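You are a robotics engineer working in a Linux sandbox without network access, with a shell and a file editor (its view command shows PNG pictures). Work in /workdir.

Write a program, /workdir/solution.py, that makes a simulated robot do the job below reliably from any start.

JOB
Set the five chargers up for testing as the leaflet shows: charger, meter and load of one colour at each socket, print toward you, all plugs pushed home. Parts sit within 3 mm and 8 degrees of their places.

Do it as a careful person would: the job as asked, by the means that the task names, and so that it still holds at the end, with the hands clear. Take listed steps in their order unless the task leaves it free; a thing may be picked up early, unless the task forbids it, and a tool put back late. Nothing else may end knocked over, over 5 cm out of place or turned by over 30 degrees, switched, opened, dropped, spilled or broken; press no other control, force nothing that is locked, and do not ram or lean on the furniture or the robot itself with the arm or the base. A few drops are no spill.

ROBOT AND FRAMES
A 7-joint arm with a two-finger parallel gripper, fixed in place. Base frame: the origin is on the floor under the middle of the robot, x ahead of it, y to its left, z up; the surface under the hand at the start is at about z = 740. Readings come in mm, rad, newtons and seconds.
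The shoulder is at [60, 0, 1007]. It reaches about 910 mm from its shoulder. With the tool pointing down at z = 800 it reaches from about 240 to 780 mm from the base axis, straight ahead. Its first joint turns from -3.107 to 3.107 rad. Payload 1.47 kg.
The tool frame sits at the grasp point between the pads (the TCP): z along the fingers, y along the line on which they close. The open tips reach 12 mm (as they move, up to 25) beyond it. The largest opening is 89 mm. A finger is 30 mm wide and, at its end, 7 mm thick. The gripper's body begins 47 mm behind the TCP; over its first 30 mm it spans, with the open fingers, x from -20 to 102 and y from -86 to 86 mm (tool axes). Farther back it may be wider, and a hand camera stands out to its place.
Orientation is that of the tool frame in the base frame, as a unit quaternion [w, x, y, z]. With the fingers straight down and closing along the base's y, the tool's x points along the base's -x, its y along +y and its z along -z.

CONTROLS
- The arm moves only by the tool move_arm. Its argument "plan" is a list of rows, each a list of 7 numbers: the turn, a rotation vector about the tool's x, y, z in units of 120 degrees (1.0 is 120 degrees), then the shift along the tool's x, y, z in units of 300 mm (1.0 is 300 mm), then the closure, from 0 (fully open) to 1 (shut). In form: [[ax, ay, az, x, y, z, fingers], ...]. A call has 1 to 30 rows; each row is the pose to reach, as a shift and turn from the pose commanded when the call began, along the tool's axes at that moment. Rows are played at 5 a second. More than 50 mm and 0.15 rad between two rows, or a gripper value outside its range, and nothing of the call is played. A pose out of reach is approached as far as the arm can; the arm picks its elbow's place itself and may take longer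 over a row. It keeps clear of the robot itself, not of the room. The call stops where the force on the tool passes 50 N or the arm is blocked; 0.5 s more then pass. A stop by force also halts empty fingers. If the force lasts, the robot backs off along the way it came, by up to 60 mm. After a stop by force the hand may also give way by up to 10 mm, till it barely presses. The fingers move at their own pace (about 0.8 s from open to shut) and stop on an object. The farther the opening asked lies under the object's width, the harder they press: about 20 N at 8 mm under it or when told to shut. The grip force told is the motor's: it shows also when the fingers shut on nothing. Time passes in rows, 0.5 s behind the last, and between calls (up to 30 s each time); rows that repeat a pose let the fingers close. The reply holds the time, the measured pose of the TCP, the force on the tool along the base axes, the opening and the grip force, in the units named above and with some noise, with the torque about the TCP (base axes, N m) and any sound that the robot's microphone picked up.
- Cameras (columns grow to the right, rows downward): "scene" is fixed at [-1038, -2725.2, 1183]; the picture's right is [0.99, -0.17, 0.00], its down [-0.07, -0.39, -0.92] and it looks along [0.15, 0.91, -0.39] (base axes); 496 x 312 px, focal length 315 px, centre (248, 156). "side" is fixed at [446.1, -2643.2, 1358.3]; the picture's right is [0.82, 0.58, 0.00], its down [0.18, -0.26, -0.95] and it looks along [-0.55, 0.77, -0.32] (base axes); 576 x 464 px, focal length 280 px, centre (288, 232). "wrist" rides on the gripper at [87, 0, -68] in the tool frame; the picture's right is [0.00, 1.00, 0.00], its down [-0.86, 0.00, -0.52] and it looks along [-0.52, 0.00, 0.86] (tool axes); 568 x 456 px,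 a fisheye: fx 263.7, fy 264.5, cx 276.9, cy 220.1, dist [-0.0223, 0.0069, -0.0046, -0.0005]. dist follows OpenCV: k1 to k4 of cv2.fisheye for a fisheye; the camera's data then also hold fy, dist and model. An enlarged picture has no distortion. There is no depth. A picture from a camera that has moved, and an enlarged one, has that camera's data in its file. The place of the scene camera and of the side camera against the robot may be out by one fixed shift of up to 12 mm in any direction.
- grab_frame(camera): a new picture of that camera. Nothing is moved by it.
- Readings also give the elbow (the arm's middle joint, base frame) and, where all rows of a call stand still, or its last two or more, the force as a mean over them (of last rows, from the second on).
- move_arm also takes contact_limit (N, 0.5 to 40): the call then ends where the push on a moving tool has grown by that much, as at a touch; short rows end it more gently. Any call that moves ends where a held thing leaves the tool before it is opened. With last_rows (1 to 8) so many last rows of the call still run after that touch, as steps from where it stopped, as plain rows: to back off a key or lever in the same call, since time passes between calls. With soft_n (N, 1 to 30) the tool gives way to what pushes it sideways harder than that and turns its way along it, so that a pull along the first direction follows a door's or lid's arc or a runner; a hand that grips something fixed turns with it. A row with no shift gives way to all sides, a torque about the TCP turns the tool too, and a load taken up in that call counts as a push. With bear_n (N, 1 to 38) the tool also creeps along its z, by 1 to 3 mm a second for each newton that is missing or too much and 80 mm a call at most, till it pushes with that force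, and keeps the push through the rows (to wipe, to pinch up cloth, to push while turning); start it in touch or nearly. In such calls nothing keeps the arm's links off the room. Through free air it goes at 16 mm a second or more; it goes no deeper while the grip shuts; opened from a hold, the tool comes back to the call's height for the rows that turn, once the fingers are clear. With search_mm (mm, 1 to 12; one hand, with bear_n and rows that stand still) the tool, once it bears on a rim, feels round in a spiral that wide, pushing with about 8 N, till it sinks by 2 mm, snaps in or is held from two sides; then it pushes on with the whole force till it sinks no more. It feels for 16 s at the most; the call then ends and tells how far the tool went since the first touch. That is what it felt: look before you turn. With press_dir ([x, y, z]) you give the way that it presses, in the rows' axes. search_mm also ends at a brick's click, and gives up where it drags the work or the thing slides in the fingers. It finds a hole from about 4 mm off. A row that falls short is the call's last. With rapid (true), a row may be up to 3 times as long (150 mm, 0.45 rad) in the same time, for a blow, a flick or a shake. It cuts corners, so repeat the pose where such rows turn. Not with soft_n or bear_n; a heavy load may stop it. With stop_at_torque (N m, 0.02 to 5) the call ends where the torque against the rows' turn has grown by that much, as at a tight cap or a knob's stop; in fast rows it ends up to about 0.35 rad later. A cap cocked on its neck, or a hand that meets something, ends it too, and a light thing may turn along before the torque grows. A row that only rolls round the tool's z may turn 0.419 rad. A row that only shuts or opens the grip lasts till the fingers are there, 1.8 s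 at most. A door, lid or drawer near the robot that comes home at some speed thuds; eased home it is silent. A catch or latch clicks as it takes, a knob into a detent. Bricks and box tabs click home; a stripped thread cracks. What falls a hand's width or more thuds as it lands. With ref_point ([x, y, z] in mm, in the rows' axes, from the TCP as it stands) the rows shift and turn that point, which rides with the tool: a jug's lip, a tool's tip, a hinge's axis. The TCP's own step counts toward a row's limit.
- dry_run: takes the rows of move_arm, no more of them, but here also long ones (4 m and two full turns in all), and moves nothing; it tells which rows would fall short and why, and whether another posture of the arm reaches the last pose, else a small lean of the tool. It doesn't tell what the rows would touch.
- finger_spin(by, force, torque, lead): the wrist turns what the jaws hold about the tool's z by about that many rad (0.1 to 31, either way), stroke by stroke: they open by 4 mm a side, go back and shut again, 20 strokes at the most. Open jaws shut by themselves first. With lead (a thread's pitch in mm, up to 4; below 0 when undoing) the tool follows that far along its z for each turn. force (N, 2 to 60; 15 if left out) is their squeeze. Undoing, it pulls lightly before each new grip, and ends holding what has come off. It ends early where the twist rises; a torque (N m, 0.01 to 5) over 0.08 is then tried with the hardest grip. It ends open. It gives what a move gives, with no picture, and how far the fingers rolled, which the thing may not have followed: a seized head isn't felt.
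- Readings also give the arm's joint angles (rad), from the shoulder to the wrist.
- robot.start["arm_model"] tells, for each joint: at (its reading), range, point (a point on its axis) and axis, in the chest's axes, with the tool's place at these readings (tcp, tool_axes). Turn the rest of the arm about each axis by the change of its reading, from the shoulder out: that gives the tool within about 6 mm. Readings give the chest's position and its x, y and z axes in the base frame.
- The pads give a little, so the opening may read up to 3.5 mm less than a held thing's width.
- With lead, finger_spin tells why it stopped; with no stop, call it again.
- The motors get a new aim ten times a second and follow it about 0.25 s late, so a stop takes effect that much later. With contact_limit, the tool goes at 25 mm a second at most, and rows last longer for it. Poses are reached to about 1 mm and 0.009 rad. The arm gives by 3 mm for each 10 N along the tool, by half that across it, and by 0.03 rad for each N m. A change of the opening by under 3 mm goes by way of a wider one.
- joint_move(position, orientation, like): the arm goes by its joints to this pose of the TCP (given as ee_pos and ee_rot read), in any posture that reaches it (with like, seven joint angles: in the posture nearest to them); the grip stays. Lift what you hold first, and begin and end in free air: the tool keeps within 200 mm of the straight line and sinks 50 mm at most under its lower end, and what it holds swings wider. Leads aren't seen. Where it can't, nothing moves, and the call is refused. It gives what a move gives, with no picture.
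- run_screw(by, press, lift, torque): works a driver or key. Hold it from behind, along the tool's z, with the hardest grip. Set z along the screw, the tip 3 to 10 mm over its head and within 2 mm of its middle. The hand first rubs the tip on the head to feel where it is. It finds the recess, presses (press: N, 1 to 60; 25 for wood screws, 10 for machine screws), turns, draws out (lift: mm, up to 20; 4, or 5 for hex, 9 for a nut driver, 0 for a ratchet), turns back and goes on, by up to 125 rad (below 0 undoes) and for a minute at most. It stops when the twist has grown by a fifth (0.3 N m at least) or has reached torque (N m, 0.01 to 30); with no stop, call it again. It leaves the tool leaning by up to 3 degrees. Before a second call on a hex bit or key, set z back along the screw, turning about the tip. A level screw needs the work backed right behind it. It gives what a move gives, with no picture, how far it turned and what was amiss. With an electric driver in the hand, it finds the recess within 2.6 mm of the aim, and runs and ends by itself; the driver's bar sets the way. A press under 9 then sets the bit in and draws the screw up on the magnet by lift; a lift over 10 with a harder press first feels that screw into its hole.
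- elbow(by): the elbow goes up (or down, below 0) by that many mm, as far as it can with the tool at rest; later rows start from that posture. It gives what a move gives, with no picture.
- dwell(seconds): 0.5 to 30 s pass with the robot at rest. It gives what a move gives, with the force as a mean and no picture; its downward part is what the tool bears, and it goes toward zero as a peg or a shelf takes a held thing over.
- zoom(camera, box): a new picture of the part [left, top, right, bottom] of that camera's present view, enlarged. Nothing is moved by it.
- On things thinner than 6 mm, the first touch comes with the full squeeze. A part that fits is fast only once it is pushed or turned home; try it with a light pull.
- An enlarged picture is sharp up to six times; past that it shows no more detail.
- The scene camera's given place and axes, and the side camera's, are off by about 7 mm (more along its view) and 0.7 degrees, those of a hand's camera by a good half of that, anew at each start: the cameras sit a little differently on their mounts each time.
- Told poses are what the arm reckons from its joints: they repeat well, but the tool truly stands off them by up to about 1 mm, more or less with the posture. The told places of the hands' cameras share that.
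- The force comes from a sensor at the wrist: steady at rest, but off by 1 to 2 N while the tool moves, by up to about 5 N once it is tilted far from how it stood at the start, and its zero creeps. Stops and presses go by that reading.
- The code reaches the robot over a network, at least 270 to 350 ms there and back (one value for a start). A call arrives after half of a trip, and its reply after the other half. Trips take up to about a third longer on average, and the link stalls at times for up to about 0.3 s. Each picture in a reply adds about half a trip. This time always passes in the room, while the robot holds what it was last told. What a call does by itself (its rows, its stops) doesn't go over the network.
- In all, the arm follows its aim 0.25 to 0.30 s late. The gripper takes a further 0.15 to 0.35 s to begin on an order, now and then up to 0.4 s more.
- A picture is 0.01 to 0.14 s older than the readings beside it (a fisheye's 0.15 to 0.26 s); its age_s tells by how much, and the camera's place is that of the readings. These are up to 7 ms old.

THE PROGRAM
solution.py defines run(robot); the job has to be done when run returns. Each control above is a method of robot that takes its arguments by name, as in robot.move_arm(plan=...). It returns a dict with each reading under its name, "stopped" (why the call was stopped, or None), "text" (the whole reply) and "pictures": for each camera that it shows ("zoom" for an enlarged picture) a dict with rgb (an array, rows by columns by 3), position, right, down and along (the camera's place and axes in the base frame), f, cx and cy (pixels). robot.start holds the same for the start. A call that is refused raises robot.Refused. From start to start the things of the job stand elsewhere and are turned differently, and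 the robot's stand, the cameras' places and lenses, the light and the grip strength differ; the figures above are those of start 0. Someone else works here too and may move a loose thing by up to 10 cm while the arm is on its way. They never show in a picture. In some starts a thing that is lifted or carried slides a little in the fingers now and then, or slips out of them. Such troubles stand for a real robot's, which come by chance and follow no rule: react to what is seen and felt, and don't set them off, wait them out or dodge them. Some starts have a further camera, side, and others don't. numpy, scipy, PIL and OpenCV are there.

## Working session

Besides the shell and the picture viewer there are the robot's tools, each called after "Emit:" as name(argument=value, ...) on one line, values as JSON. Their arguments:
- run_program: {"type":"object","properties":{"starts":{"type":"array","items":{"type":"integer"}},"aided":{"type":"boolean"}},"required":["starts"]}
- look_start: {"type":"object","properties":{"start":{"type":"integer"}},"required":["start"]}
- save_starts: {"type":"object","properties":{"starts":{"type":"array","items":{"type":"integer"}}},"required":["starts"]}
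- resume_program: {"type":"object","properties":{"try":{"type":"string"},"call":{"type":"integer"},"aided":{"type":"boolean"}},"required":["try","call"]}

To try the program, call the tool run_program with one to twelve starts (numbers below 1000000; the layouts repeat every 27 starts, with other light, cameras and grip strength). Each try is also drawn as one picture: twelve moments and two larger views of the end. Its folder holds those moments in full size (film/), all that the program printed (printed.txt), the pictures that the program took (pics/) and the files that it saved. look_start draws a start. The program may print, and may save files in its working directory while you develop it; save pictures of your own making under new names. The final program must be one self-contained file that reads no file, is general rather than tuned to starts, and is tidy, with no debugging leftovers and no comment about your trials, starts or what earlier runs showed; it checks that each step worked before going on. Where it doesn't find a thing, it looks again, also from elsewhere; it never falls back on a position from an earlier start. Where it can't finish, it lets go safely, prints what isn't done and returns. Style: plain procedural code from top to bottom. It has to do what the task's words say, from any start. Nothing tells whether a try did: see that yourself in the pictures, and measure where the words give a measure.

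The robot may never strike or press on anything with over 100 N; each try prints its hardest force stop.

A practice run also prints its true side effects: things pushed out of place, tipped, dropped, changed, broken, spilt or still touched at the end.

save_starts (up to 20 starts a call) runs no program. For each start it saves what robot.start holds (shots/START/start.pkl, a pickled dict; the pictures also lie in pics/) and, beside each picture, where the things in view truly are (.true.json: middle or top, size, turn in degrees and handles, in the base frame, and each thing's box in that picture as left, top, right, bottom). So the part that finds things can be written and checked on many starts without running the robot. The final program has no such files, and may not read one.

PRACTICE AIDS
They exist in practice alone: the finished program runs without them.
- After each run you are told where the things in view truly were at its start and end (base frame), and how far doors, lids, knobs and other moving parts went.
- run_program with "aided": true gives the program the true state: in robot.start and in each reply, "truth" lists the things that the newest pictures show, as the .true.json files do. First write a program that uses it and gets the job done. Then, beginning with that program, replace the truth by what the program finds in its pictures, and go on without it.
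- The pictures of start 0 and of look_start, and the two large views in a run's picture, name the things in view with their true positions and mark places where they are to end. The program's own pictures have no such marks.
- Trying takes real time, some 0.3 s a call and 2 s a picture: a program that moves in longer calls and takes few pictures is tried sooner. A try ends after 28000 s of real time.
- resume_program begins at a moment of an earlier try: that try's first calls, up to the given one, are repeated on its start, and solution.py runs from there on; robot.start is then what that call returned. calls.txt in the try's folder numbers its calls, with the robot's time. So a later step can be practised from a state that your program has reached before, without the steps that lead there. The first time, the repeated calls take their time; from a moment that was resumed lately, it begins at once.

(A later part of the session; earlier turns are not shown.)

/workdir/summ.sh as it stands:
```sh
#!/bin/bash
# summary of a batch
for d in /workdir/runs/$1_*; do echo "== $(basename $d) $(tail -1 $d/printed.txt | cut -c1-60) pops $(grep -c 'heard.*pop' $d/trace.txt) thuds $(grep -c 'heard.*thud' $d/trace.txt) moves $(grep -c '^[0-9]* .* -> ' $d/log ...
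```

```bash
cd /workdir; ./summ.sh 041; for d in runs/041_*; do echo $d $(grep -c snap $d/trace.txt); done; grep -n "74 N" runs/041_start154/trace.txt | cut -c1-200
```

```text
== 041_start149 real 2154 cpu 133 MB 343 pops 0 thuds 0 moves 17 searches 0 refused 1
PRINT All five stacks are set up.
== 041_start150 real 3302 cpu 361 MB 561 pops 0 thuds 0 moves 21 searches 0 refused 10
nothing at [-150.  133.   41.] (np.float64(0.15267667427510692), 'green', 'meter')
nothing at [-147.  135.   76.] (np.float64(0.17339694068235864), 'green', 'meter')
nothing at [-154.  129.    7.] (np.float64(0.20206780514578232), 'green', 'meter')
nothing at [-150.  131.   47.] (np.float64(0.21569376364710696), 'green', 'meter')
nothing at [-148.  133.   46.] (np.float64(0.21696192520212937), 'green', 'meter')
nothing at [-148.  171.   22.] (np.float64(0.33090015172570514), 'green', 'meter')
nothing at [-139.  174.   59.] (np.float64(0.4307907557373672), 'green', 'meter')
nothing at [-150.  131.   47.] (np.float64(0.1952318685449687), 'green', 'meter')
nothing at [-144.  171.   20.] (np.float64(0.41599796105762193), 'green', 'meter')
nothing at [-148.  133.   52.] (np.float64(0.1940633855225931), 'green', 'meter')
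nothing at [-141.  174.   59.] (np.float64(0.3843422575892082), 'green', 'meter')
nothing at [-144.  128.   13.] (np.float64(0.22094867062516613), 'green', 'meter')
nothing at [-152.  169.   23.] (np.float64(0.1266799864250428), 'green', 'load')
nothing at [-151.  127.   37.] (np.float64(0.19066199125341896), 'green', 'meter')
nothing at [-166.  155.   52.] (np.float64(0.1660786597991481), 'green', 'meter')
nothing at [-161.  199.    9.] (np.float64(0.17729903099830038), 'green', 'meter')
PRINT Setback: the blue charger could not be brought to a place.
PRINT Setback: the green charger is not where it was.
nothing at [-46. 137.  39.] (np.float64(0.4063393019097929), 'white', 'load')
nothing at [ -9. 138.  69.] (np.float64(0.37056691781602885), 'white', 'load')
nothing at [101. 219.   9.] (np.float64(0.15379109669132418), 'white', 'load')
nothing at [-214.  -45.    8.] (np.float64(0.10352567876135561), 'white', 'load')
stalled []
PRINT All five stacks are set up.
== 041_start151 real 2390 cpu 215 MB 357 pops 0 thuds 0 moves 19 searches 0 refused 2
nothing at [-22.  61.  67.] (np.float64(0.16037647575815261), 'white', 'meter')
nothing at [15. 58. 66.] None
PRINT All five stacks are set up.
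== 041_start152 real 2619 cpu 283 MB 357 pops 0 thuds 1 moves 21 searches 0 refused 0
nothing at [-151.    0.   46.] (np.float64(0.12729958531850372), 'white', 'load')
nothing at [-157.    0.   10.] (np.float64(0.10168033673199636), 'white', 'load')
nothing at [-145.    1.   78.] (np.float64(0.18253828673479405), 'white', 'load')
PRINT Setback: the blue load slipped out of the fingers.
PRINT All five stacks are set up.
== 041_start153 real 2689 cpu 337 MB 344 pops 1 thuds 0 moves 22 searches 1 refused 0
  fastened red 1 True
PRINT All five stacks are set up.
== 041_start154 real 2484 cpu 168 MB 351 pops 0 thuds 0 moves 20 searches 0 refused 3
PRINT Setback: a move was stopped: the force on the tool passed its limit at 74 N (the readings are from after the stop); the comm
nothing at [-121.  296.   21.] (np.float64(0.39818634950973053), 'red', 'meter')
PRINT Setback: the red charger is not where it was.
PRINT Setback: the blue meter is not where it was.
PRINT All five stacks are set up.
== 041_start155 real 2876 cpu 205 MB 563 pops 0 thuds 0 moves 21 searches 1 refused 1
nothing at [-213.  -44.    9.] None
nothing at [-213.   52.   10.] None
nothing at [-213.    9.   10.] None
nothing at [-213.  -90.   10.] None
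nothing at [-44.  67.  42.] None
nothing at [-213.   88.    9.] None
nothing at [-213.  137.   10.] None
nothing at [-213.  276.   10.] None
nothing at [-47. 131.  40.] None
nothing at [102. 236.  10.] None
nothing at [102. 190.  10.] None
nothing at [103. 280.  10.] None
PRINT Setback: the yellow load is not where it was.
nothing at [ -47. -139.   48.] None
PRINT All five stacks are set up.
== 041_start158 real 2411 cpu 251 MB 341 pops 0 thuds 0 moves 19 searches 0 refused 0
PRINT All five stacks are set up.
runs/041_start149 15
runs/041_start150 15
runs/041_start151 15
runs/041_start152 15
runs/041_start153 16
runs/041_start154 15
runs/041_start155 15
runs/041_start158 15
112:106 179.2 joint_move {'like': [0.71, -0.19, 0.02, 2.45, -0.22, 0.94, -1.21]} [364.8, 275.9, 834.0] [-0.201, 0.941, -0.218, 0.166] [1.979, 0.009, -0.946, 2.642, 1.574, -0.182, -0.129] [0.1, -0.9, 0
113:# PRINT Setback: a move was stopped: the force on the tool passed its limit at 74 N (the readings are from after the stop); the commanded pose is now the measured one.
292:274 None zoom {'camera': 'wrist', 'box': [201, 147, 348, 293]} None None  None None  
538:474 None zoom {'camera': 'wrist', 'box': [186, 194, 362, 370]} None None  None None  
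664:574 None zoom {'camera': 'wrist', 'box': [189, 134, 360, 306]} None None  None None  
785:674 None zoom {'camera': 'wrist', 'box': [200, 147, 347, 293]} None None  None None  
909:774 None zoom {'camera': 'wrist', 'box': [129, 43, 423, 338]} None None  None None  
```

```bash
cd /workdir; cat src/a_geom.py src/b_models.py src/c_arm.py
```

```text
import functools
import itertools
from types import SimpleNamespace

import cv2
import numpy as np
from scipy import ndimage
from scipy.optimize import least_squares, linear_sum_assignment
from scipy.spatial.transform import Rotation

# ---------------------------------------------------------------- poses and boxes

X, Y, Z = np.eye(3)
SIGNS = np.array(list(itertools.product((-1.0, 1.0), repeat=3)))


class Trouble(Exception):
    """A step did not work; the text tells what was seen or felt."""


def log(*words):
    print(*words)


def dot(a, b):
    return (a * b).sum(-1)


def unit(v):
    return v / (np.linalg.norm(v, axis=-1, keepdims=True) + 1e-12)


def spin(axis, angle):
    """Rotation matrices about unit axes by angles in rad."""
    K, angle = np.cross(np.eye(3), axis[..., None, :]), np.asarray(angle)[..., None, None]
    return np.eye(3) + np.sin(angle) * K + (1 - np.cos(angle)) * (K @ K)


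def turn(axis, degrees):
    return spin(axis, np.radians(degrees))


def pose(position=(0, 0, 0), rotation=np.eye(3)):
    position, rotation = np.asarray(position, float), np.asarray(rotation, float)
    T = np.zeros(np.broadcast_shapes(position.shape[:-1], rotation.shape[:-2]) + (4, 4))
    T[..., :3, :3], T[..., :3, 3], T[..., 3, 3] = rotation, position, 1
    return T


def inverse(T):
    R = np.swapaxes(T[..., :3, :3], -1, -2)
    return pose(-(R @ T[..., :3, 3:])[..., 0], R)


def apply(T, points):
    return np.asarray(points, float) @ np.swapaxes(T[..., :3, :3], -1, -2) + (
        T[:3, 3] if T.ndim == 2 else T[..., None, :3, 3])


def shifted(T, by):
    return pose(by) @ T


def raised(T, height):
    return shifted(T, np.multiply.outer(height, Z))


def nudge(step):
    """The pose made of a shift (mm) and a rotation vector (rad)."""
    step = np.asarray(step, float)
    return pose(step[..., :3], Rotation.from_rotvec(step[..., 3:]).as_matrix())


def rotation_vector(R):
    return Rotation.from_matrix(R).as_rotvec()


def apart(A, B):
    """Distance (mm) and angle (degrees) between two poses."""
    angle = np.linalg.norm(rotation_vector(A[:3, :3].T @ B[:3, :3]))
    return np.linalg.norm(A[:3, 3] - B[:3, 3]), np.degrees(angle)


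def boxes(*spans):
    """A set of boxes, as (poses, half sizes), from spans (x0, x1, y0, y1, z0, z1)."""
    spans = np.array(spans, float).reshape(-1, 3, 2)
    return pose(spans.mean(2)), np.abs(spans[..., 1] - spans[..., 0]) / 2


def placed(T, shape):
    return T @ shape[0], shape[1]


def joined(*shapes):
    return np.concatenate([s[0] for s in shapes]), np.concatenate([s[1] for s in shapes])


def corners(shape):
    return (np.einsum('bij,bkj->bki', shape[0][:, :3, :3], SIGNS * shape[1][:, None])
            + shape[0][:, None, :3, 3]).reshape(-1, 3)


def point_gaps(points, shape):
    """Distance from each point to each box."""
    local = np.einsum('...bi,bij->...bj', points[..., None, :] - shape[0][:, :3, 3], shape[0][:, :3, :3])
    return np.linalg.norm(np.maximum(np.abs(local) - shape[1], 0), axis=-1)


def clearance(poses, shape, room, enough=30.0):
    """The least gap (below 0: overlap) between the room and the shape at each pose, by separating axes."""
    poses = poses.reshape(-1, 4, 4)
    gaps = np.full(len(poses), float(enough))
    for offset, a in zip(*shape):
        mine = poses @ offset
        n, m = np.nonzero(point_gaps(mine[:, :3, 3], room) < np.linalg.norm(a) + enough)
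        if not len(n):
            continue
        back = np.swapaxes(mine[n, :3, :3], 1, 2)
        R, b = back @ room[0][m, :3, :3], room[1][m]
        t = (back @ (room[0][m, :3, 3] - mine[n, :3, 3])[..., None])[..., 0]
        Q = np.abs(R)
        gap = np.maximum((np.abs(t) - a - (Q @ b[..., None])[..., 0]).max(1),
                         (np.abs((t[:, None] @ R)[:, 0]) - b - a @ Q).max(1))
        for i, j in itertools.product(range(3), repeat=2):
            i1, i2, j1, j2 = (i + 1) % 3, (i + 2) % 3, (j + 1) % 3, (j + 2) % 3
            length = np.sqrt(np.maximum(1 - Q[:, i, j] ** 2, 1e-9))
            along = (np.abs(t[:, i2] * R[:, i1, j] - t[:, i1] * R[:, i2, j]) - a[i1] * Q[:, i2, j]
                     - a[i2] * Q[:, i1, j] - b[:, j1] * Q[:, i, j2] - b[:, j2] * Q[:, i, j1]) / length
            gap = np.maximum(gap, np.where(length > 0.03, along, -np.inf))
        np.minimum.at(gaps, n, gap)
    return gaps


def hidden(eye, points, shape, slack=0.6):
    """Which points have one of the boxes between them and the eye."""
    if not len(shape[0]):
        return np.zeros(len(points), bool)
    R, centre = shape[0][:, :3, :3], shape[0][:, :3, 3]
    start = np.einsum('bi,bij->bj', eye - centre, R)
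    way = np.einsum('ni,bij->nbj', points - eye, R) + 1e-9
    low, high = (-shape[1] - start) / way, (shape[1] - start) / way
    enter, leave = np.minimum(low, high).max(2), np.minimum(np.maximum(low, high).min(2), 1)
    return ((leave - np.maximum(enter, 0)) * np.linalg.norm(points - eye, axis=1)[:, None] > slack).any(1)


# ---------------------------------------------------------------- the equipment
# Fixture frame: origin on the table under the middle socket, x away from the robot, y to the left.
# The strip lies loose on the board; w.slide tells how far it has got from its place in that frame.
# Part frame: origin where the plug leaves the body, z away from the plug, x across, the print toward -y.

COLOURS = ('red', 'green', 'blue', 'yellow', 'white')
STRIP_TOP = 50.0
RING_RADIUS = 20.0
SOCKETS = 64.0 * np.array([2, 1, 0, -1, -2])
HOLDERS = {'charger': [(-150, 235), (-150, 365), (-65, 235), (-65, 365), (15, 300)],
           'meter': [(-150, y) for y in (130, 65, 0, -65, -130)],
           'load': [(-150, -235), (-150, -360), (-65, -235), (-65, -360), (15, -300)]}
HOLDER_SIZE = {'charger': (17, 25, 29), 'meter': (13, 19, 22), 'load': (13, 19, 22)}
BOARD_TOP = 8.0
BOARD = boxes((-215, 105, -400, 400, 0, BOARD_TOP))
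STRIP = boxes((-32, 32, -168, 168, 8, STRIP_TOP), (-42, 42, -180, 180, 8, 13))
BLOCKS = boxes(*[(x - a, x + a, y - b, y + b, BOARD_TOP, top)
                 for kind, (a, b, top) in HOLDER_SIZE.items() for x, y in HOLDERS[kind]])
TABLE = boxes((-1500, 1500, -1500, 1500, -100, 0))
WALLS = boxes((-1500, 1500, 700, 900, 0, 2000), (540, 740, -1500, 1500, 0, 2000))
MAST = boxes((-130, -80, 130, 180, 700, 1480), (-150, -10, 100, 270, 1450, 1620))
LEAFLET_ROOM = 12.0
FACING = turn(Z, -90)
MAINS_PUSHES = (4.0, 18.0, 27.0, 32.0, 38.0)
USB_PUSHES = (3.0, 4.5, 6.0, 8.0, 12.0, 18.0)
PAINT, METAL, SCREEN = range(3)


def line(start, end, normal_a, normal_b, radius=0.0, side=0.0):
    """Samples along an edge: point, direction, the normals of its two faces, its rounding, its side."""
    start, end = np.array(start, float), np.array(end, float)
    count = max(1, round(np.linalg.norm(end - start) / 2.5))
    return [[*(start + (end - start) * (i + 0.5) / count), *unit(end - start), *normal_a, *normal_b, radius, side]
            for i in range(count)]


def box_lines(span, radius=0.0):
    limits, lines = np.reshape(span, (3, 2)) + [radius, -radius], []
    for axis, a, b in itertools.product(range(3), (0, 1), (0, 1)):
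        i, j = (axis + 1) % 3, (axis + 2) % 3
        ends = np.zeros((2, 3))
        ends[:, axis], ends[:, i], ends[:, j] = limits[axis], limits[i, a], limits[j, b]
        lines += line(*ends, (2 * a - 1) * np.eye(3)[i], (2 * b - 1) * np.eye(3)[j], radius)
    return lines


def outline(points, normal):
    return sum((line(a, b, normal, normal) for a, b in zip(points, [*points[1:], points[0]])), [])


def port_lines(height):
    return outline([(-6.4, -2.8, height), (6.4, -2.8, height), (6.4, 2.8, height), (-6.4, 2.8, height)], Z)


def box_patches(span, finish, without=()):
    """Samples over a box's faces: point, normal times area, finish."""
    limits, patches = np.reshape(span, (3, 2)), []
    for axis, end in itertools.product(range(3), (0, 1)):
        if (axis, end) in without:
            continue
        counts = np.maximum(2, np.rint((limits[:, 1] - limits[:, 0]) / 6)).astype(int)
        ticks = [low + (high - low) * (np.arange(n) + 0.5) / n for (low, high), n in zip(limits, counts)]
        ticks[axis], cell = [limits[axis, end]], (limits[:, 1] - limits[:, 0]) / counts
        area = (2 * end - 1) * np.eye(3)[axis] * np.prod(cell) / cell[axis]
        patches += [[*point, *area, finish] for point in itertools.product(*ticks)]
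    return patches


def charger_model():
    body = (-18, 18, -12, 12, 0, 46)
    pins = sum((line((x, 0, -16.5), (x, 0, 0), -Z, -Z, 2.0, side) for x in (-9.5, 9.5) for side in (-1, 1)), [])
    return SimpleNamespace(height=46.0, plug=19.0, pushes=MAINS_PUSHES, label=(-12, 12, 6, 30),
                           body=boxes(body), solid=boxes(body, (-11.5, 11.5, -2.8, 2.8, -19, 0)), opaque=boxes(body),
                           lines=np.array(box_lines(body, 0.5) + port_lines(46) + pins),
                           patches=np.array(box_patches(body, PAINT)))


def meter_model():
    body, plug = (-12, 12, -7, 7, 0, 50), (-6, 6, -2.25, 2.25, -10, 0)
    screen = outline([(-9.5, -7, 3.8), (9.5, -7, 3.8), (9.5, -7, 35.9), (-9.5, -7, 35.9)], -Y)
    patches = np.array(box_patches(body, PAINT))
    patches[(patches[:, 4] < 0) & (patches[:, 2] < 37), 6] = SCREEN
    return SimpleNamespace(height=50.0, plug=10.0, pushes=USB_PUSHES, label=(-8, 8, 5, 34),
                           body=boxes(body), solid=boxes(body, plug), opaque=boxes(body, plug), patches=patches,
                           lines=np.array(box_lines(body, 0.5) + port_lines(50) + screen + box_lines(plug)))


def load_model():
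    collar, sink, plug = (-15, 15, -7, 7, 0, 14), (-14, 14, -6.5, 6.5, 14, 38), (-6, 6, -2.25, 2.25, -10, 0)
    fins = [(x - 0.75, x + 0.75, -6.5, 6.5, 14, 38) for x in np.linspace(-13.25, 13.25, 7)]
    core = (-13.25, 13.25, -2, 2, 14, 38)
    lines = np.array(sum((box_lines(fin) for fin in fins), []))
    lines = lines[(lines[:, 2] > 14.1) & ((np.abs(lines[:, 1]) > 2.2) | (np.abs(lines[:, 0]) > 13.9))]
    lines = lines[(np.abs(lines[:, 0]) > 13.9) | (lines[:, 2] > 37.9) | (np.abs(lines[:, 2] % 7.2 - 4) < 1.2)]
    spine = [line((x - 1, y, 38), (x + 1, y, 38), Z, Z)[0] for x in np.linspace(-11.04, 11.04, 6) for y in (-2, 2)]
    return SimpleNamespace(height=38.0, plug=10.0, pushes=USB_PUSHES, label=(-12, 12, 4, 8),
                           body=boxes(collar, sink), solid=boxes(collar, sink, plug),
                           opaque=boxes(collar, core, plug, *fins),
                           lines=np.array([*box_lines(collar, 0.8), *lines, *spine, *box_lines(plug)]),
                           patches=np.array(box_patches(collar, PAINT, [(2, 1)]) + box_patches(sink, METAL, [(2, 0)])))


KINDS = {'charger': charger_model(), 'meter': meter_model(), 'load': load_model()}


def name(part):
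    return f'{part.colour} {part.kind}'


def loose_shapes(w, without=None):
    """The boxes of all parts whose places are known, but for the one in the hand."""
    return [placed(part.pose, KINDS[part.kind].solid) for part in w.parts.values()
            if part.pose is not None and part is not without and part is not w.held]


def obstacles(w, without=None, margin=LEAFLET_ROOM):
    """What the arm has to keep off, with a margin round the leaflet, whose place is known only roughly."""
    if w.fixture is None:
        return joined(placed(pose([0, 0, w.table + 100]), TABLE), MAST)
    fixed = joined(TABLE, BOARD, placed(w.slide, STRIP), BLOCKS, WALLS, (w.leaflet[0], w.leaflet[1] + margin))
    return joined(placed(w.fixture, fixed), MAST, *loose_shapes(w, without))


def scenery(w, without=None):
    """What may hide or bear a part."""
    return obstacles(w, without, 0.0)


def leaflet_shape(foot, half_width):
    """The leaning leaflet as a row of slabs, from the pose of the middle of its lower edge."""
    cuts = np.linspace(-half_width, half_width, 4)
    return placed(foot @ pose(rotation=turn(Y, 26)), boxes(*[(0, 76, a, b, 0, 303) for a, b in zip(cuts, cuts[1:])]))

# ---------------------------------------------------------------- the arm

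FULL_OPENING = 88.8
TIGHTEST_ELBOW = 2.85
STRAIGHT_WRIST = 0.25
JOINT_STIFFNESS = np.array([1.5, 1.5, 1.0, 1.0, 1.0, 0.8, 0.8]) * 1e6
CLUTTER_HEIGHT = 62.0
ELBOW_ROOM = 25.0
TOOL_DOWN = np.diag([-1.0, 1.0, -1.0])
EYE = np.array([87.0, 0.0, -68.0])
GAZE = unit(np.array([-0.5173, 0.0, 0.8558]))
MOUNT = pose(EYE, np.column_stack([Y, np.cross(GAZE, Y), GAZE]))
PALM = boxes((-25, 25, -51, 51, -85, -46), (-36, 36, -51, 51, -150, -85), (-57, -33, -18, 18, -120, -77),
             (-42, 42, -52, 42, -290, -150))
CAMERA = boxes((74, 110, -17, 17, -102, -64), (30, 80, -8, 8, -130, -88))


def fingertip(opening):
    """How far the tips reach beyond the TCP; the fingers swing on an arc."""
    return -34.5 + np.sqrt(59.6 ** 2 - (opening / 2 - 7.0) ** 2)


def fingers(opening):
    tip, side = fingertip(opening), opening / 2
    spans = [(16, 0, 7, -39, 0), (9, 7, 14, -48, -8), (14, 3, 19, -62, -38), (8, 14, 30, -72, -44),
             (8, 28, 45, -95, -58)]
    return boxes(*[(-x, x, s * (side + y0), s * (side + y1), tip + z0, tip + z1)
                   for x, y0, y1, z0, z1 in spans for s in (-1, 1)])


def hand(opening):
    return joined(fingers(opening), PALM, CAMERA)


def forward(w, q):
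    """Tool poses, joint points and joint axes at joint angles q (n by 7)."""
    T, points, axes = pose(np.tile(w.chest, (len(q), 1))), [], []
    for point, axis, angle in zip(w.arm['point'], unit(w.arm['axis']), (q - w.arm['at']).T):
        points.append(T[:, :3, :3] @ point + T[:, :3, 3])
        axes.append(T[:, :3, :3] @ axis)
        R = spin(axis, angle)
        T = T @ pose(point - R @ point, R)
    return T @ pose(w.arm['tcp'], w.arm['tool_axes'].T), np.stack(points, 1), np.stack(axes, 1)


def angle_about(axis, a, b):
    return np.arctan2(dot(axis, np.cross(a, b)), dot(a, b) - dot(a, axis) * dot(b, axis))


def angles_giving(axis, a, b, value):
    """The two turns of a about the axis after which its product with b has the value (nan if none)."""
    fixed = dot(a, axis) * dot(b, axis)
    cosine = (value - fixed) / (np.hypot(dot(a, b) - fixed, dot(axis, np.cross(a, b))) + 1e-12)
    spread = np.arccos(np.where(np.abs(cosine) <= 1, cosine, np.nan))
    return angle_about(axis, a, b) + np.stack([spread, -spread])


def postures(w, tool):
    """All joint angles that reach a tool pose, in closed form for a sweep of the last joint."""
    p, k, (low, high) = w.arm['point'], unit(w.arm['axis']), w.arm['range'].T
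    whole = shifted(tool, -w.chest) @ inverse(pose(w.arm['tcp'], w.arm['tool_axes'].T))
    q7 = np.linspace(low[6], high[6], 160) - w.arm['at'][6]
    undo = spin(k[6], -q7)
    R6, reach = whole[:3, :3] @ undo, apply(whole, undo @ (p[5] - p[6]) + p[6]) - p[0]
    fore, upper = p[5] - p[3], p[0] - p[3]
    q4 = angles_giving(k[3], fore, upper, (fore @ fore + upper @ upper - dot(reach, reach)) / 2)[1]
    R4, out = spin(k[3], q4), unit(reach)
    folded = unit(R4 @ fore - upper)
    R3 = spin(unit(np.cross(folded, out)), np.arccos(np.clip(dot(folded, out), -1, 1)))
    R3 = spin(out, angles_giving(out, R3 @ R4 @ k[4], R6 @ k[5], k[4] @ k[5])) @ R3
    q2 = angles_giving(k[1], k[2], k[0], R3 @ k[2] @ k[0])
    q1 = angle_about(k[0], spin(k[1], q2) @ k[2], R3 @ k[2])
    q3 = angle_about(k[2], k[1], spin(k[1], -q2) @ spin(k[0], -q1) @ R3 @ k[1])
    rest = np.swapaxes(R3 @ R4, -1, -2) @ R6
    q5 = angle_about(k[4], k[5], rest @ k[5])
    q6 = angle_about(k[5], k[4], spin(k[4], -q5) @ rest @ k[4])
    q = np.stack(np.broadcast_arrays(q1, q2, q3, q4, q5, q6, q7), -1).reshape(-1, 7) + w.arm['at']
    q = (q + np.pi) % (2 * np.pi) - np.pi
    return q[((q > low + 0.08) & (q < high - 0.08)).all(1) & (q[:, 3] < TIGHTEST_ELBOW)]


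def best_posture(w, tools, room):
    """Joint angles for the first of some tool poses, from which the others follow by small changes; or None."""
    tools = tools.reshape(-1, 4, 4)
    q = postures(w, tools[0])
    if not len(q):
        return None
    points = forward(w, q)[1]
    swivel = angle_about(unit(points[:, 5] - w.shoulder), Z, points[:, 3] - w.shoulder)
    margin = np.minimum(q - w.arm['range'][:, 0], w.arm['range'][:, 1] - q)
    cost = (swivel ** 2 + 8 * (np.maximum(0.45 - margin, 0) ** 2).sum(1) + 0.08 * np.abs(q[:, [2, 4]]).sum(1)
            + 0.04 * np.abs(q - w.joints).sum(1) + 0.8 * (q[:, 5] < STRAIGHT_WRIST))
    order = np.argsort(cost)
    q = q[order[np.abs(swivel[order]) < 1.4][:60]]
    q = first = q[link_gaps(w, q, room) > 0] if len(q) else q
    for tool in tools[1:]:
        others = postures(w, tool)
        if not len(others) or not len(q):
            return None
        change = np.abs(q[:, None] - others).max(2)
        q = others[change.argmin(1)]
        good = (change.min(1) < 0.7) & (link_gaps(w, q, room) > 0)
        q, first = q[good], first[good]
    return first[0] if len(first) else None


def link_gaps(w, q, room):
    """The room to spare (mm) between the arm and its surroundings, the hand and itself, at joint angles q."""
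    T, points, axes = forward(w, q)
    elbow, wrist = points[:, 3], points[:, 5]
    bend = wrist - 343 * axes[:, 4]
    share = np.linspace(0, 1, 6)[:, None, None]
    upper = np.swapaxes(w.shoulder + share * (elbow - w.shoulder), 0, 1)
    fore = np.swapaxes(bend + share * (wrist - bend), 0, 1)
    base = np.broadcast_to(w.shoulder - np.outer([80, 160, 240], Z), (len(q), 3, 3))
    off_room = point_gaps(np.concatenate([upper[:, 3:], fore], 1), room).min((1, 2)) - 68
    body = apply(inverse(T), np.concatenate([base, upper, fore[:, :4]], 1))
    off_hand = point_gaps(body, hand(FULL_OPENING)).min((1, 2)) - 58
    unfolded = np.linalg.norm(wrist[:, None] - np.concatenate([base, upper[:, :2]], 1), axis=2).min(1) - 135
    return np.min([off_room, off_hand, unfolded], 0)


def pushing_way(w):
    """The direction in which the springy arm has to be sent so that it presses straight down."""
    tool, points, axes = forward(w, w.joints[None])
    levers = np.cross(axes[0], tool[0, :3, 3] - points[0])
    return -unit((levers.T / JOINT_STIFFNESS) @ levers[:, 2] + 0.2 * Z)


def note(w, reply):
    """Keep the readings of a reply, count the plugs that snapped in, and note the socket at which any popped out."""
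    a, b, c, d = reply['ee_rot']
    w.tool = pose(reply['ee_pos'], Rotation.from_quat([b, c, d, a]).as_matrix())
    w.joints, w.force = np.array(reply['joint angles']), np.array(reply['force'])
    w.opening, w.squeeze, w.reply = reply['width'], reply['gripper_force'], reply
    sounds = reply['text'].partition('heard')[2].partition('\n')[0]
    w.snaps += sounds.count('snap')
    if 'pop' in sounds and w.sockets:
        across = apply(inverse(w.fixture @ w.slide), w.tool[:3, 3])[1]
        w.popped[min(w.sockets, key=lambda colour: abs(w.sockets[colour] - across))] += sounds.count('pop')
    return reply


def play(w, path, **options):
    """Lead the tool through some poses. Returns why it was stopped, or None."""
    rows = [[*map(float, rotation_vector(step[:3, :3]) / np.radians(120)), *map(float, step[:3, 3] / 300), w.closure]
            for step in inverse(w.tool) @ path]
    return note(w, w.robot.move_arm(plan=rows, **options))['stopped']


def straight(start, target, pace=15.0, rest=2):
    """The poses along a straight line, a pace (mm) apart, with the last one repeated."""
    step = inverse(start) @ target
    step = np.r_[step[:3, 3], rotation_vector(step[:3, :3])]
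    count = int(np.clip(np.ceil(max(np.linalg.norm(step[:3]) / pace, np.linalg.norm(step[3:]) / 0.1)), 1, 30 - rest))
    return start @ nudge(np.outer(np.minimum(np.arange(1, count + rest + 1) / count, 1), step))


def check_hold(w, stopped):
    if w.held and (w.opening < w.width - 4 or 'left the tool' in (stopped or '')):
        raise Trouble(f'the {name(w.held)} slipped out of the fingers')


def move(w, target, pace=15.0, rest=2, **options):
    """Move the tool along a straight line. Returns why it was stopped, or None."""
    stopped = play(w, straight(w.tool, target, pace, rest), **options)
    check_hold(w, stopped)
    return stopped


def reach(w, target, within):
    """Move the tool to a pose in free air, stopping at any touch, and correct what it falls short by."""
    for _ in range(3):
        stopped = move(w, target, contact_limit=5.0)
        distance, angle = apart(w.tool, target)
        if stopped:
            raise Trouble(f'a move was stopped: {stopped}')
        if distance < within and angle < within:
            return
    if distance > within + 2 or angle > within + 2:
        raise Trouble(f'the arm fell short by {distance:.0f} mm and {angle:.0f} degrees')


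def set_opening(w, opening):
    w.closure = float(np.clip(1 - opening / FULL_OPENING, 0, 1))
    move(w, w.tool, rest=3)


def backed(tool, distance):
    return tool @ pose([0, 0, -distance])


def carried_shape(w):
    shape = hand(max(w.opening, 0))
    return joined(shape, placed(w.grip, KINDS[w.held.kind].solid)) if w.held else shape


def gaps_at(w, q, room):
    return clearance(forward(w, q.reshape(-1, 7))[0], carried_shape(w), room)


def swing_is_clear(w, start, end, room, margin):
    """Whether a swing of the joints keeps the hand off the room, and near the straight line as the arm demands."""
    q = start + np.linspace(0, 1, int(np.abs(end - start).max() / 0.03) + 3)[:, None] * (end - start)
    path = forward(w, q)[0][:, :3, 3]
    bulge = np.linalg.norm(np.cross(path - path[0], unit(path[-1] - path[0])), axis=1).max()
    if bulge > 170 or path[:, 2].min() < min(path[0, 2], path[-1, 2]) - 40 or gaps_at(w, q, room).min() <= margin:
        return False
    spare = link_gaps(w, q, obstacles(w))
    return spare.min() > min(3, spare[0], spare[-1]) - 3


def swing(w, q):
    """Go by the joints to a posture. Tells whether the arm took that order."""
    tool = forward(w, q[None])[0][0]
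    b, c, d, a = map(float, Rotation.from_matrix(tool[:3, :3]).as_quat())
    try:
        reply = w.robot.joint_move(position=tool[:3, 3].tolist(), orientation=[a, b, c, d], like=q.tolist())
    except w.robot.Refused:
        log('refused', w.joints.round(2), q.round(2))
        return False
    check_hold(w, note(w, reply)['stopped'])
    if reply['stopped']:
        raise Trouble(f"a move was stopped: {reply['stopped']}")
    return True


def keep_to(w, stops):
    """Swing from posture to posture. Tells whether the arm stayed on a clear way to its end.

    A swing that the arm refuses is made in short pieces, and a refused piece along a straight line.
    """
    while stops:
        stop = stops.pop(0)
        change = np.abs(stop - w.joints).max()
        refused = change > 0.003 and not swing(w, stop)
        if refused and change > 0.55:
            stops[:0] = np.linspace(w.joints, stop, int(change / 0.45) + 2)[1:]
            continue
        if refused:
            reach(w, forward(w, stop[None])[0][0], 5.0)
            log('led', w.joints.round(2))
        if stops and np.abs(stop - w.joints).max() > 0.3 and (refused or not may_swing(w, w.joints, stops[0])):
            log('strayed', w.joints.round(2), stop.round(2))
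            return False
    return True


def open_air(w):
    """The room, with a layer over the table for the things that may be lying there unseen."""
    return joined(obstacles(w), placed(pose([0, 0, w.table + CLUTTER_HEIGHT]), TABLE))


def may_swing(w, start, end):
    """Whether a swing stays in the open air or, where one of its ends is among the things, keeps off them."""
    ends = np.array([start, end])
    if gaps_at(w, ends, open_air(w)).min() > ELBOW_ROOM:
        return swing_is_clear(w, start, end, open_air(w), ELBOW_ROOM)
    return swing_is_clear(w, start, end, obstacles(w), min(10, gaps_at(w, ends, obstacles(w)).min() - 2))


def drawn_in(w, q):
    """The posture with the hand high over the robot, on the side where it is at q."""
    wrist = forward(w, q[None])[1][0, 5] - w.shoulder
    return np.array([np.arctan2(wrist[1], wrist[0]), -0.3, 0.0, 1.85, 0.0, 1.55, q[6]])


def ways_up(w, q):
    """The postures in the open air to which the arm can rise from q: straight up, or drawn in over the robot."""
    tool, high, ups = forward(w, q[None])[0][0], drawn_in(w, q), [q]
    for height in (50.0, 100.0, 160.0):
        others = postures(w, raised(tool, height))
        ups += [others[np.abs(others - q).max(1).argmin()]] if len(others) else []

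    def reached(up):
        return gaps_at(w, up, open_air(w))[0] > ELBOW_ROOM + 1 and (up is q or may_swing(w, q, up))

    ups = list(filter(reached, ups + [q + 0.4 * (high - q), high]))
    return ups or list(itertools.islice(filter(reached, q + 0.6 * w.dice.random((300, 7)) * (high - q)), 3))


def detours(w, ups, downs):
    """Ways from one set of postures to another, as lists of stops: first straight ones, low before high, then bent."""
    pairs = sorted(itertools.product(range(len(ups)), range(len(downs))), key=lambda pair: (max(pair), sum(pair)))
    for (a, b), pieces in itertools.product(pairs, (1, 2, 4)):
        yield [ups[a], *np.linspace(ups[a], downs[b], pieces + 1)[1:-1], downs[b]]
    for a, b in itertools.islice(itertools.cycle(pairs[::-1]), 60):
        vias = [end + w.dice.random(7) * (drawn_in(w, end) - end) for end in (ups[a], downs[b])]
        yield [ups[a], vias[0], (vias[0] + vias[1]) / 2, vias[1], downs[b]]


def route(w, q):
    """The lowest clear way to a posture, as a list of postures to swing to; or None."""
    room, ups = open_air(w), ways_up(w, w.joints)
    if not ups:
        raise Trouble('the hand is hemmed in')
    for stops in detours(w, ups, ways_up(w, q)):
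        if all(swing_is_clear(w, p, r, room, ELBOW_ROOM) for p, r in zip(stops, stops[1:])):
            return stops[stops[0] is w.joints:] + [q] * (stops[-1] is not q)
    return None


def travel(w, q):
    """Bring the arm to a posture through the open air, planning anew where it strays. Tells whether it got there."""
    for _ in range(5):
        stops = None if q is None else route(w, q)
        if stops is None or keep_to(w, stops):
            return stops is not None
    return False
```

```bash
cd /workdir; sed -n 85,135p runs/041_start154/trace.txt | cut -c1-330; ls runs/041_start154 runs/041_start154/film; grep -n "^10[3-8]" runs/041_start154/calls.txt | cut -c1-400
```

```text
81 133.1 joint_move {'like': [0.11, 0.39, 1.58, 2.39, -0.65, 0.66, -2.67]} [4.7, 452.3, 867.9] [-0.064, 0.745, -0.66, -0.07] [0.117, 0.414, 1.585, 2.386, -0.689, 0.677, -2.641] [0.1, -0.5, -0.3] 88.8  
82 134.5 dwell {'seconds': 0.5} [4.2, 452.4, 868.2] [-0.063, 0.744, -0.661, -0.071]  [0.1, -0.1, -0.1] 88.8  
83 None zoom {'camera': 'wrist', 'box': [201, 147, 348, 294]} None None  None None  
84 136.8 joint_move {'like': [-0.08, 0.58, 1.94, 2.24, -0.68, 1.03, -2.63]} [4.5, 452.7, 969.0] [-0.063, 0.745, -0.66, -0.071] [-0.059, 0.609, 1.932, 2.234, -0.71, 1.051, -2.611] [0.1, 0.1, 0.0] 88.8  
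85 139.0 joint_move {'like': [0.94, 0.36, 0.92, 2.05, -0.43, 1.1, -1.98]} [-20.0, 449.1, 856.1] [0.032, -0.449, 0.887, -0.101] [0.934, 0.368, 0.93, 2.049, -0.44, 1.108, -1.974] [0.1, -0.7, 0.1] 88.8  
86 141.1 joint_move {'like': [1.97, 0.15, -0.11, 1.86, -0.19, 1.17, -1.33]} [-50.0, 495.2, 968.2] [0.092, -0.06, 0.994, 0.004] [1.88, 0.148, -0.016, 1.859, -0.194, 1.175, -1.319] [0.1, -0.1, -0.1] 88.8  
87 142.5 joint_move {'like': [1.82, 0.26, 0.04, 2.01, -0.25, 0.92, -1.25]} [-49.8, 494.6, 868.1] [0.096, -0.06, 0.994, 0.006] [1.852, 0.262, 0.009, 2.009, -0.241, 0.918, -1.251] [0.4, -0.4, 0.1] 88.8  
88 143.9 dwell {'seconds': 0.5} [-50.0, 495.0, 868.3] [0.095, -0.06, 0.994, 0.007]  [0.0, -0.2, -0.2] 88.8  
89 None zoom {'camera': 'wrist', 'box': [201, 147, 348, 294]} None None  None None  
90 147.4 joint_move {'like': [1.45, 0.08, 0.06, 2.35, 0.63, 0.54, 0.36]} [55.3, 485.7, 863.6] [-0.174, 0.933, 0.297, -0.1] [1.51, 0.08, -0.005, 2.349, 0.641, 0.545, 0.36] [0.3, 0.0, -0.5] 88.8  
91 148.8 dwell {'seconds': 0.5} [55.0, 485.8, 863.5] [-0.174, 0.933, 0.299, -0.1]  [0.1, 0.0, -0.3] 88.8  
92 None zoom {'camera': 'wrist', 'box': [202, 147, 349, 294]} None None  None None  
# found yellow charger 0.86 3 ([-196.0, 375.0, 19.0], 'z', [-0.41, -0.91, -0.01], 'print', [-0.0, -0.01, 1.0])
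93 155.8 joint_move {'like': [1.46, -0.03, -0.5, 2.5, -2.51, -0.69, -0.52]} [106.7, 293.9, 862.1] [-0.057, -0.467, 0.861, 0.192] [1.168, -0.024, -0.208, 2.503, -2.501, -0.695, -0.539] [0.3, 0.2, 0.1] 88.8  
94 157.1 dwell {'seconds': 0.5} [106.4, 294.2, 862.5] [-0.057, -0.467, 0.861, 0.192]  [0.2, 0.1, 0.0] 88.8  
95 None zoom {'camera': 'wrist', 'box': [201, 148, 348, 295]} None None  None None  
96 161.4 joint_move {'like': [1.7, -0.2, 0.02, 2.56, -0.24, 0.84, -1.17]} [39.6, 354.2, 867.2] [0.094, 0.04, 0.995, -0.003] [1.662, -0.201, 0.059, 2.564, -0.234, 0.834, -1.18] [0.3, -0.3, 0.0] 88.8  
97 162.8 dwell {'seconds': 0.5} [39.6, 354.1, 867.3] [0.095, 0.04, 0.995, -0.003]  [0.1, -0.2, -0.1] 88.8  
98 None zoom {'camera': 'wrist', 'box': [201, 147, 348, 294]} None None  None None  
99 166.2 joint_move {'like': [1.18, -0.41, 0.02, 2.84, 0.65, 0.59, 0.25]} [141.2, 322.8, 862.0] [-0.183, 0.959, 0.201, -0.082] [1.18, -0.414, 0.012, 2.843, 0.654, 0.588, 0.248] [0.2, -0.2, -0.2] 88.8  
100 167.6 dwell {'seconds': 0.5} [140.7, 323.0, 862.5] [-0.184, 0.958, 0.202, -0.082]  [-0.1, -0.1, -0.3] 88.8  
101 None zoom {'camera': 'wrist', 'box': [201, 147, 348, 294]} None None  None None  
# found green charger 0.89 3 ([-238.0, 206.0, 15.0], 'z', [-0.86, -0.49, -0.17], 'print', [0.2, 0.0, -0.98])
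102 173.4 joint_move {'like': [2.41, -0.14, -1.05, 2.54, 2.14, -1.07, 0.52]} [309.2, 181.4, 932.0] [0.163, -0.651, 0.674, -0.31] [2.293, -0.126, -0.946, 2.543, 2.154, -1.052, 0.504] [0.0, -0.8, 0.1] 88.8  
103 174.9 joint_move {'like': [2.53, 0.21, -1.23, 2.56, 2.32, -0.74, 0.44]} [308.9, 180.9, 882.1] [0.159, -0.652, 0.672, -0.313] [2.459, 0.176, -1.154, 2.566, 2.279, -0.766, 0.483] [-0.3, -0.7, 0.6] 88.8  
104 176.2 dwell {'seconds': 0.5} [309.4, 181.2, 881.9] [0.159, -0.652, 0.672, -0.313]  [0.0, -0.7, 0.5] 88.8  
105 None zoom {'camera': 'wrist', 'box': [201, 148, 348, 295]} None None  None None  
106 179.2 joint_move {'like': [0.71, -0.19, 0.02, 2.45, -0.22, 0.94, -1.21]} [364.8, 275.9, 834.0] [-0.201, 0.941, -0.218, 0.166] [1.979, 0.009, -0.946, 2.642, 1.574, -0.182, -0.129] [0.1, -0.9, 0.9] 89.3 the force on the tool passed its limit at 74 N (the readings are from  
# PRINT Setback: a move was stopped: the force on the tool passed its limit at 74 N (the readings are from after the stop); the commanded pose is now the measured one.
107 181.1 move_arm {'rows': 5, 'to': [6.7, -13.5, -25.9, 0.0]} [364.8, 274.3, 865.8] [-0.201, 0.94, -0.219, 0.167]  [0.0, -1.2, -0.1] 88.8  
108 182.5 joint_move {'like': [2.34, -0.47, -1.2, 2.42, 1.98, -0.71, -0.75]} [364.6, 275.0, 915.9] [-0.202, 0.94, -0.219, 0.167] [2.334, -0.464, -1.192, 2.423, 1.988, -0.702, -0.756] [-0.3, -0.9, -0.2] 88.8  
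109 186.0 joint_move {'like': [0.84, -0.08, -0.43, 1.91, 0.47, 1.44, -2.4]} [413.0, 267.7, 1061.3] [-0.187, 0.201, 0.946, 0.169] [0.833, -0.082, -0.422, 1.911, 0.468, 1.438, -2.405] [0.3, -0.2, -0.2] 88.8  
110 187.3 dwell {'seconds': 0.5} [412.9, 267.7, 1061.4] [-0.187, 0.201, 0.947, 0.169]  [0.2, -0.1, -0.1] 88.8  
111 None grab_frame {'camera': 'wrist'} None None  None None  
112 189.8 joint_move {'like': [1.11, -0.06, -0.57, 1.97, 0.49, 1.32, -2.36]} [388.7, 317.7, 1031.9] [-0.19, 0.185, 0.95, 0.166] [0.885, -0.056, -0.351, 1.976, 0.504, 1.323, -2.372] [0.5, -0.3, 0.1] 88.8  
113 191.1 dwell {'seconds': 0.5} [389.5, 317.8, 1032.4] [-0.191, 0.185, 0.95, 0.165]  [0.0, -0.1, 0.0] 88.8  
114 None grab_frame {'camera': 'wrist'} None None  None None  
115 193.7 joint_move {'like': [0.91, 0.06, -0.36, 2.21, 0.7, 0.95, -2.67]} [400.6, 329.7, 912.7] [-0.157, 0.169, 0.949, 0.214] [0.874, 0.059, -0.318, 2.206, 0.7, 0.951, -2.67] [-0.3, -0.3, 0.2] 88.8  
116 195.1 dwell {'seconds': 0.5} [400.8, 329.6, 912.9] [-0.156, 0.169, 0.949, 0.214]  [0.2, -0.4, 0.0] 88.8  
117 None zoom {'camera': 'wrist', 'box': [142, 89, 407, 354]} None None  None None  
118 198.0 joint_move {'like': [1.81, -0.6, -0.96, 2.54, -0.21, 0.7, -2.67]} [297.8, 333.6, 952.2] [0.009, -0.262, 0.94, 0.218] [1.803, -0.599, -0.956, 2.539, -0.201, 0.705, -2.677] [0.4, -0.8, -0.2] 88.8  
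119 199.3 dwell {'seconds': 0.5} [298.0, 333.7, 952.4] [0.008, -0.261, 0.94, 0.218]  [0.1, -0.6, -0.4] 88.8  
120 None zoom {'camera': 'wrist', 'box': [170, 115, 380, 325]} None None  None None  
121 203.5 joint_move {'like': [0.92, -0.07, -0.06, 2.54, 1.54, 0.3, -0.63]} [363.2, 351.4, 878.6] [-0.337, 0.937, 0.022, 0.091] [0.948, -0.072, -0.091, 2.546, 1.538, 0.298, -0.627] [-0.2, -1.3, -0.1] 88.8  
122 204.9 dwell {'seconds': 0.5} [363.2, 351.6, 879.0] [-0.337, 0.937, 0.025, 0.092]  [-0.1, -1.3, 0.0] 88.8  
123 None zoom {'camera': 'wrist', 'box': [131, 77, 417, 364]} None None  None None  
124 207.4 joint_move {'like': [0.29, -0.08, 0.54, 2.53, 1.03, 0.26, -1.21]} [387.6, 341.4, 886.7] [-0.167, 0.817, 0.505, 0.222] [0.328, -0.077, 0.504, 2.532, 1.018, 0.265, -1.208] [-0.1, -0.9, 0.0] 88.8  
125 208.8 dwell {'seconds': 0.5} [387.5, 341.3, 886.7] [-0.167, 0.818, 0.503, 0.222]  [-0.1, -0.9, -0.3] 88.8  
126 None zoom {'camera': 'wrist', 'box': [126, 72, 423, 370]} None None  None None  
127 211.7 joint_move {'like': [0.46, 0.13, 0.26, 2.17, 0.35, 0.71, -0.33]} [418.0, 361.1, 892.3] [-0.148, 0.913, 0.38, 0.033] [0.456, 0.127, 0.258, 2.175, 0.353, 0.714, -0.333] [0.3, -0.1, -0.2] 88.8  
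128 213.1 dwell {'seconds': 0.5} [417.5, 361.2, 892.1] [-0.149, 0.912, 0.38, 0.034]  [0.3, -0.3, -0.2] 88.8  
runs/041_start154:
calls.txt
film
film.png
log.txt
pics
printed.txt
solution.py
trace.txt
w.pkl

runs/041_start154/film:
00_0s.png
01_50s.png
02_102s.png
03_166s.png
04_261s.png
05_420s.png
06_684s.png
07_847s.png
08_1058s.png
09_1303s.png
10_1602s.png
11_1961s.png
103:103 174.9 s joint_move
104:104 176.2 s dwell
105:105 176.6 s zoom
106:106 179.2 s joint_move
107:107 181.1 s move_arm
108:108 182.5 s joint_move
```

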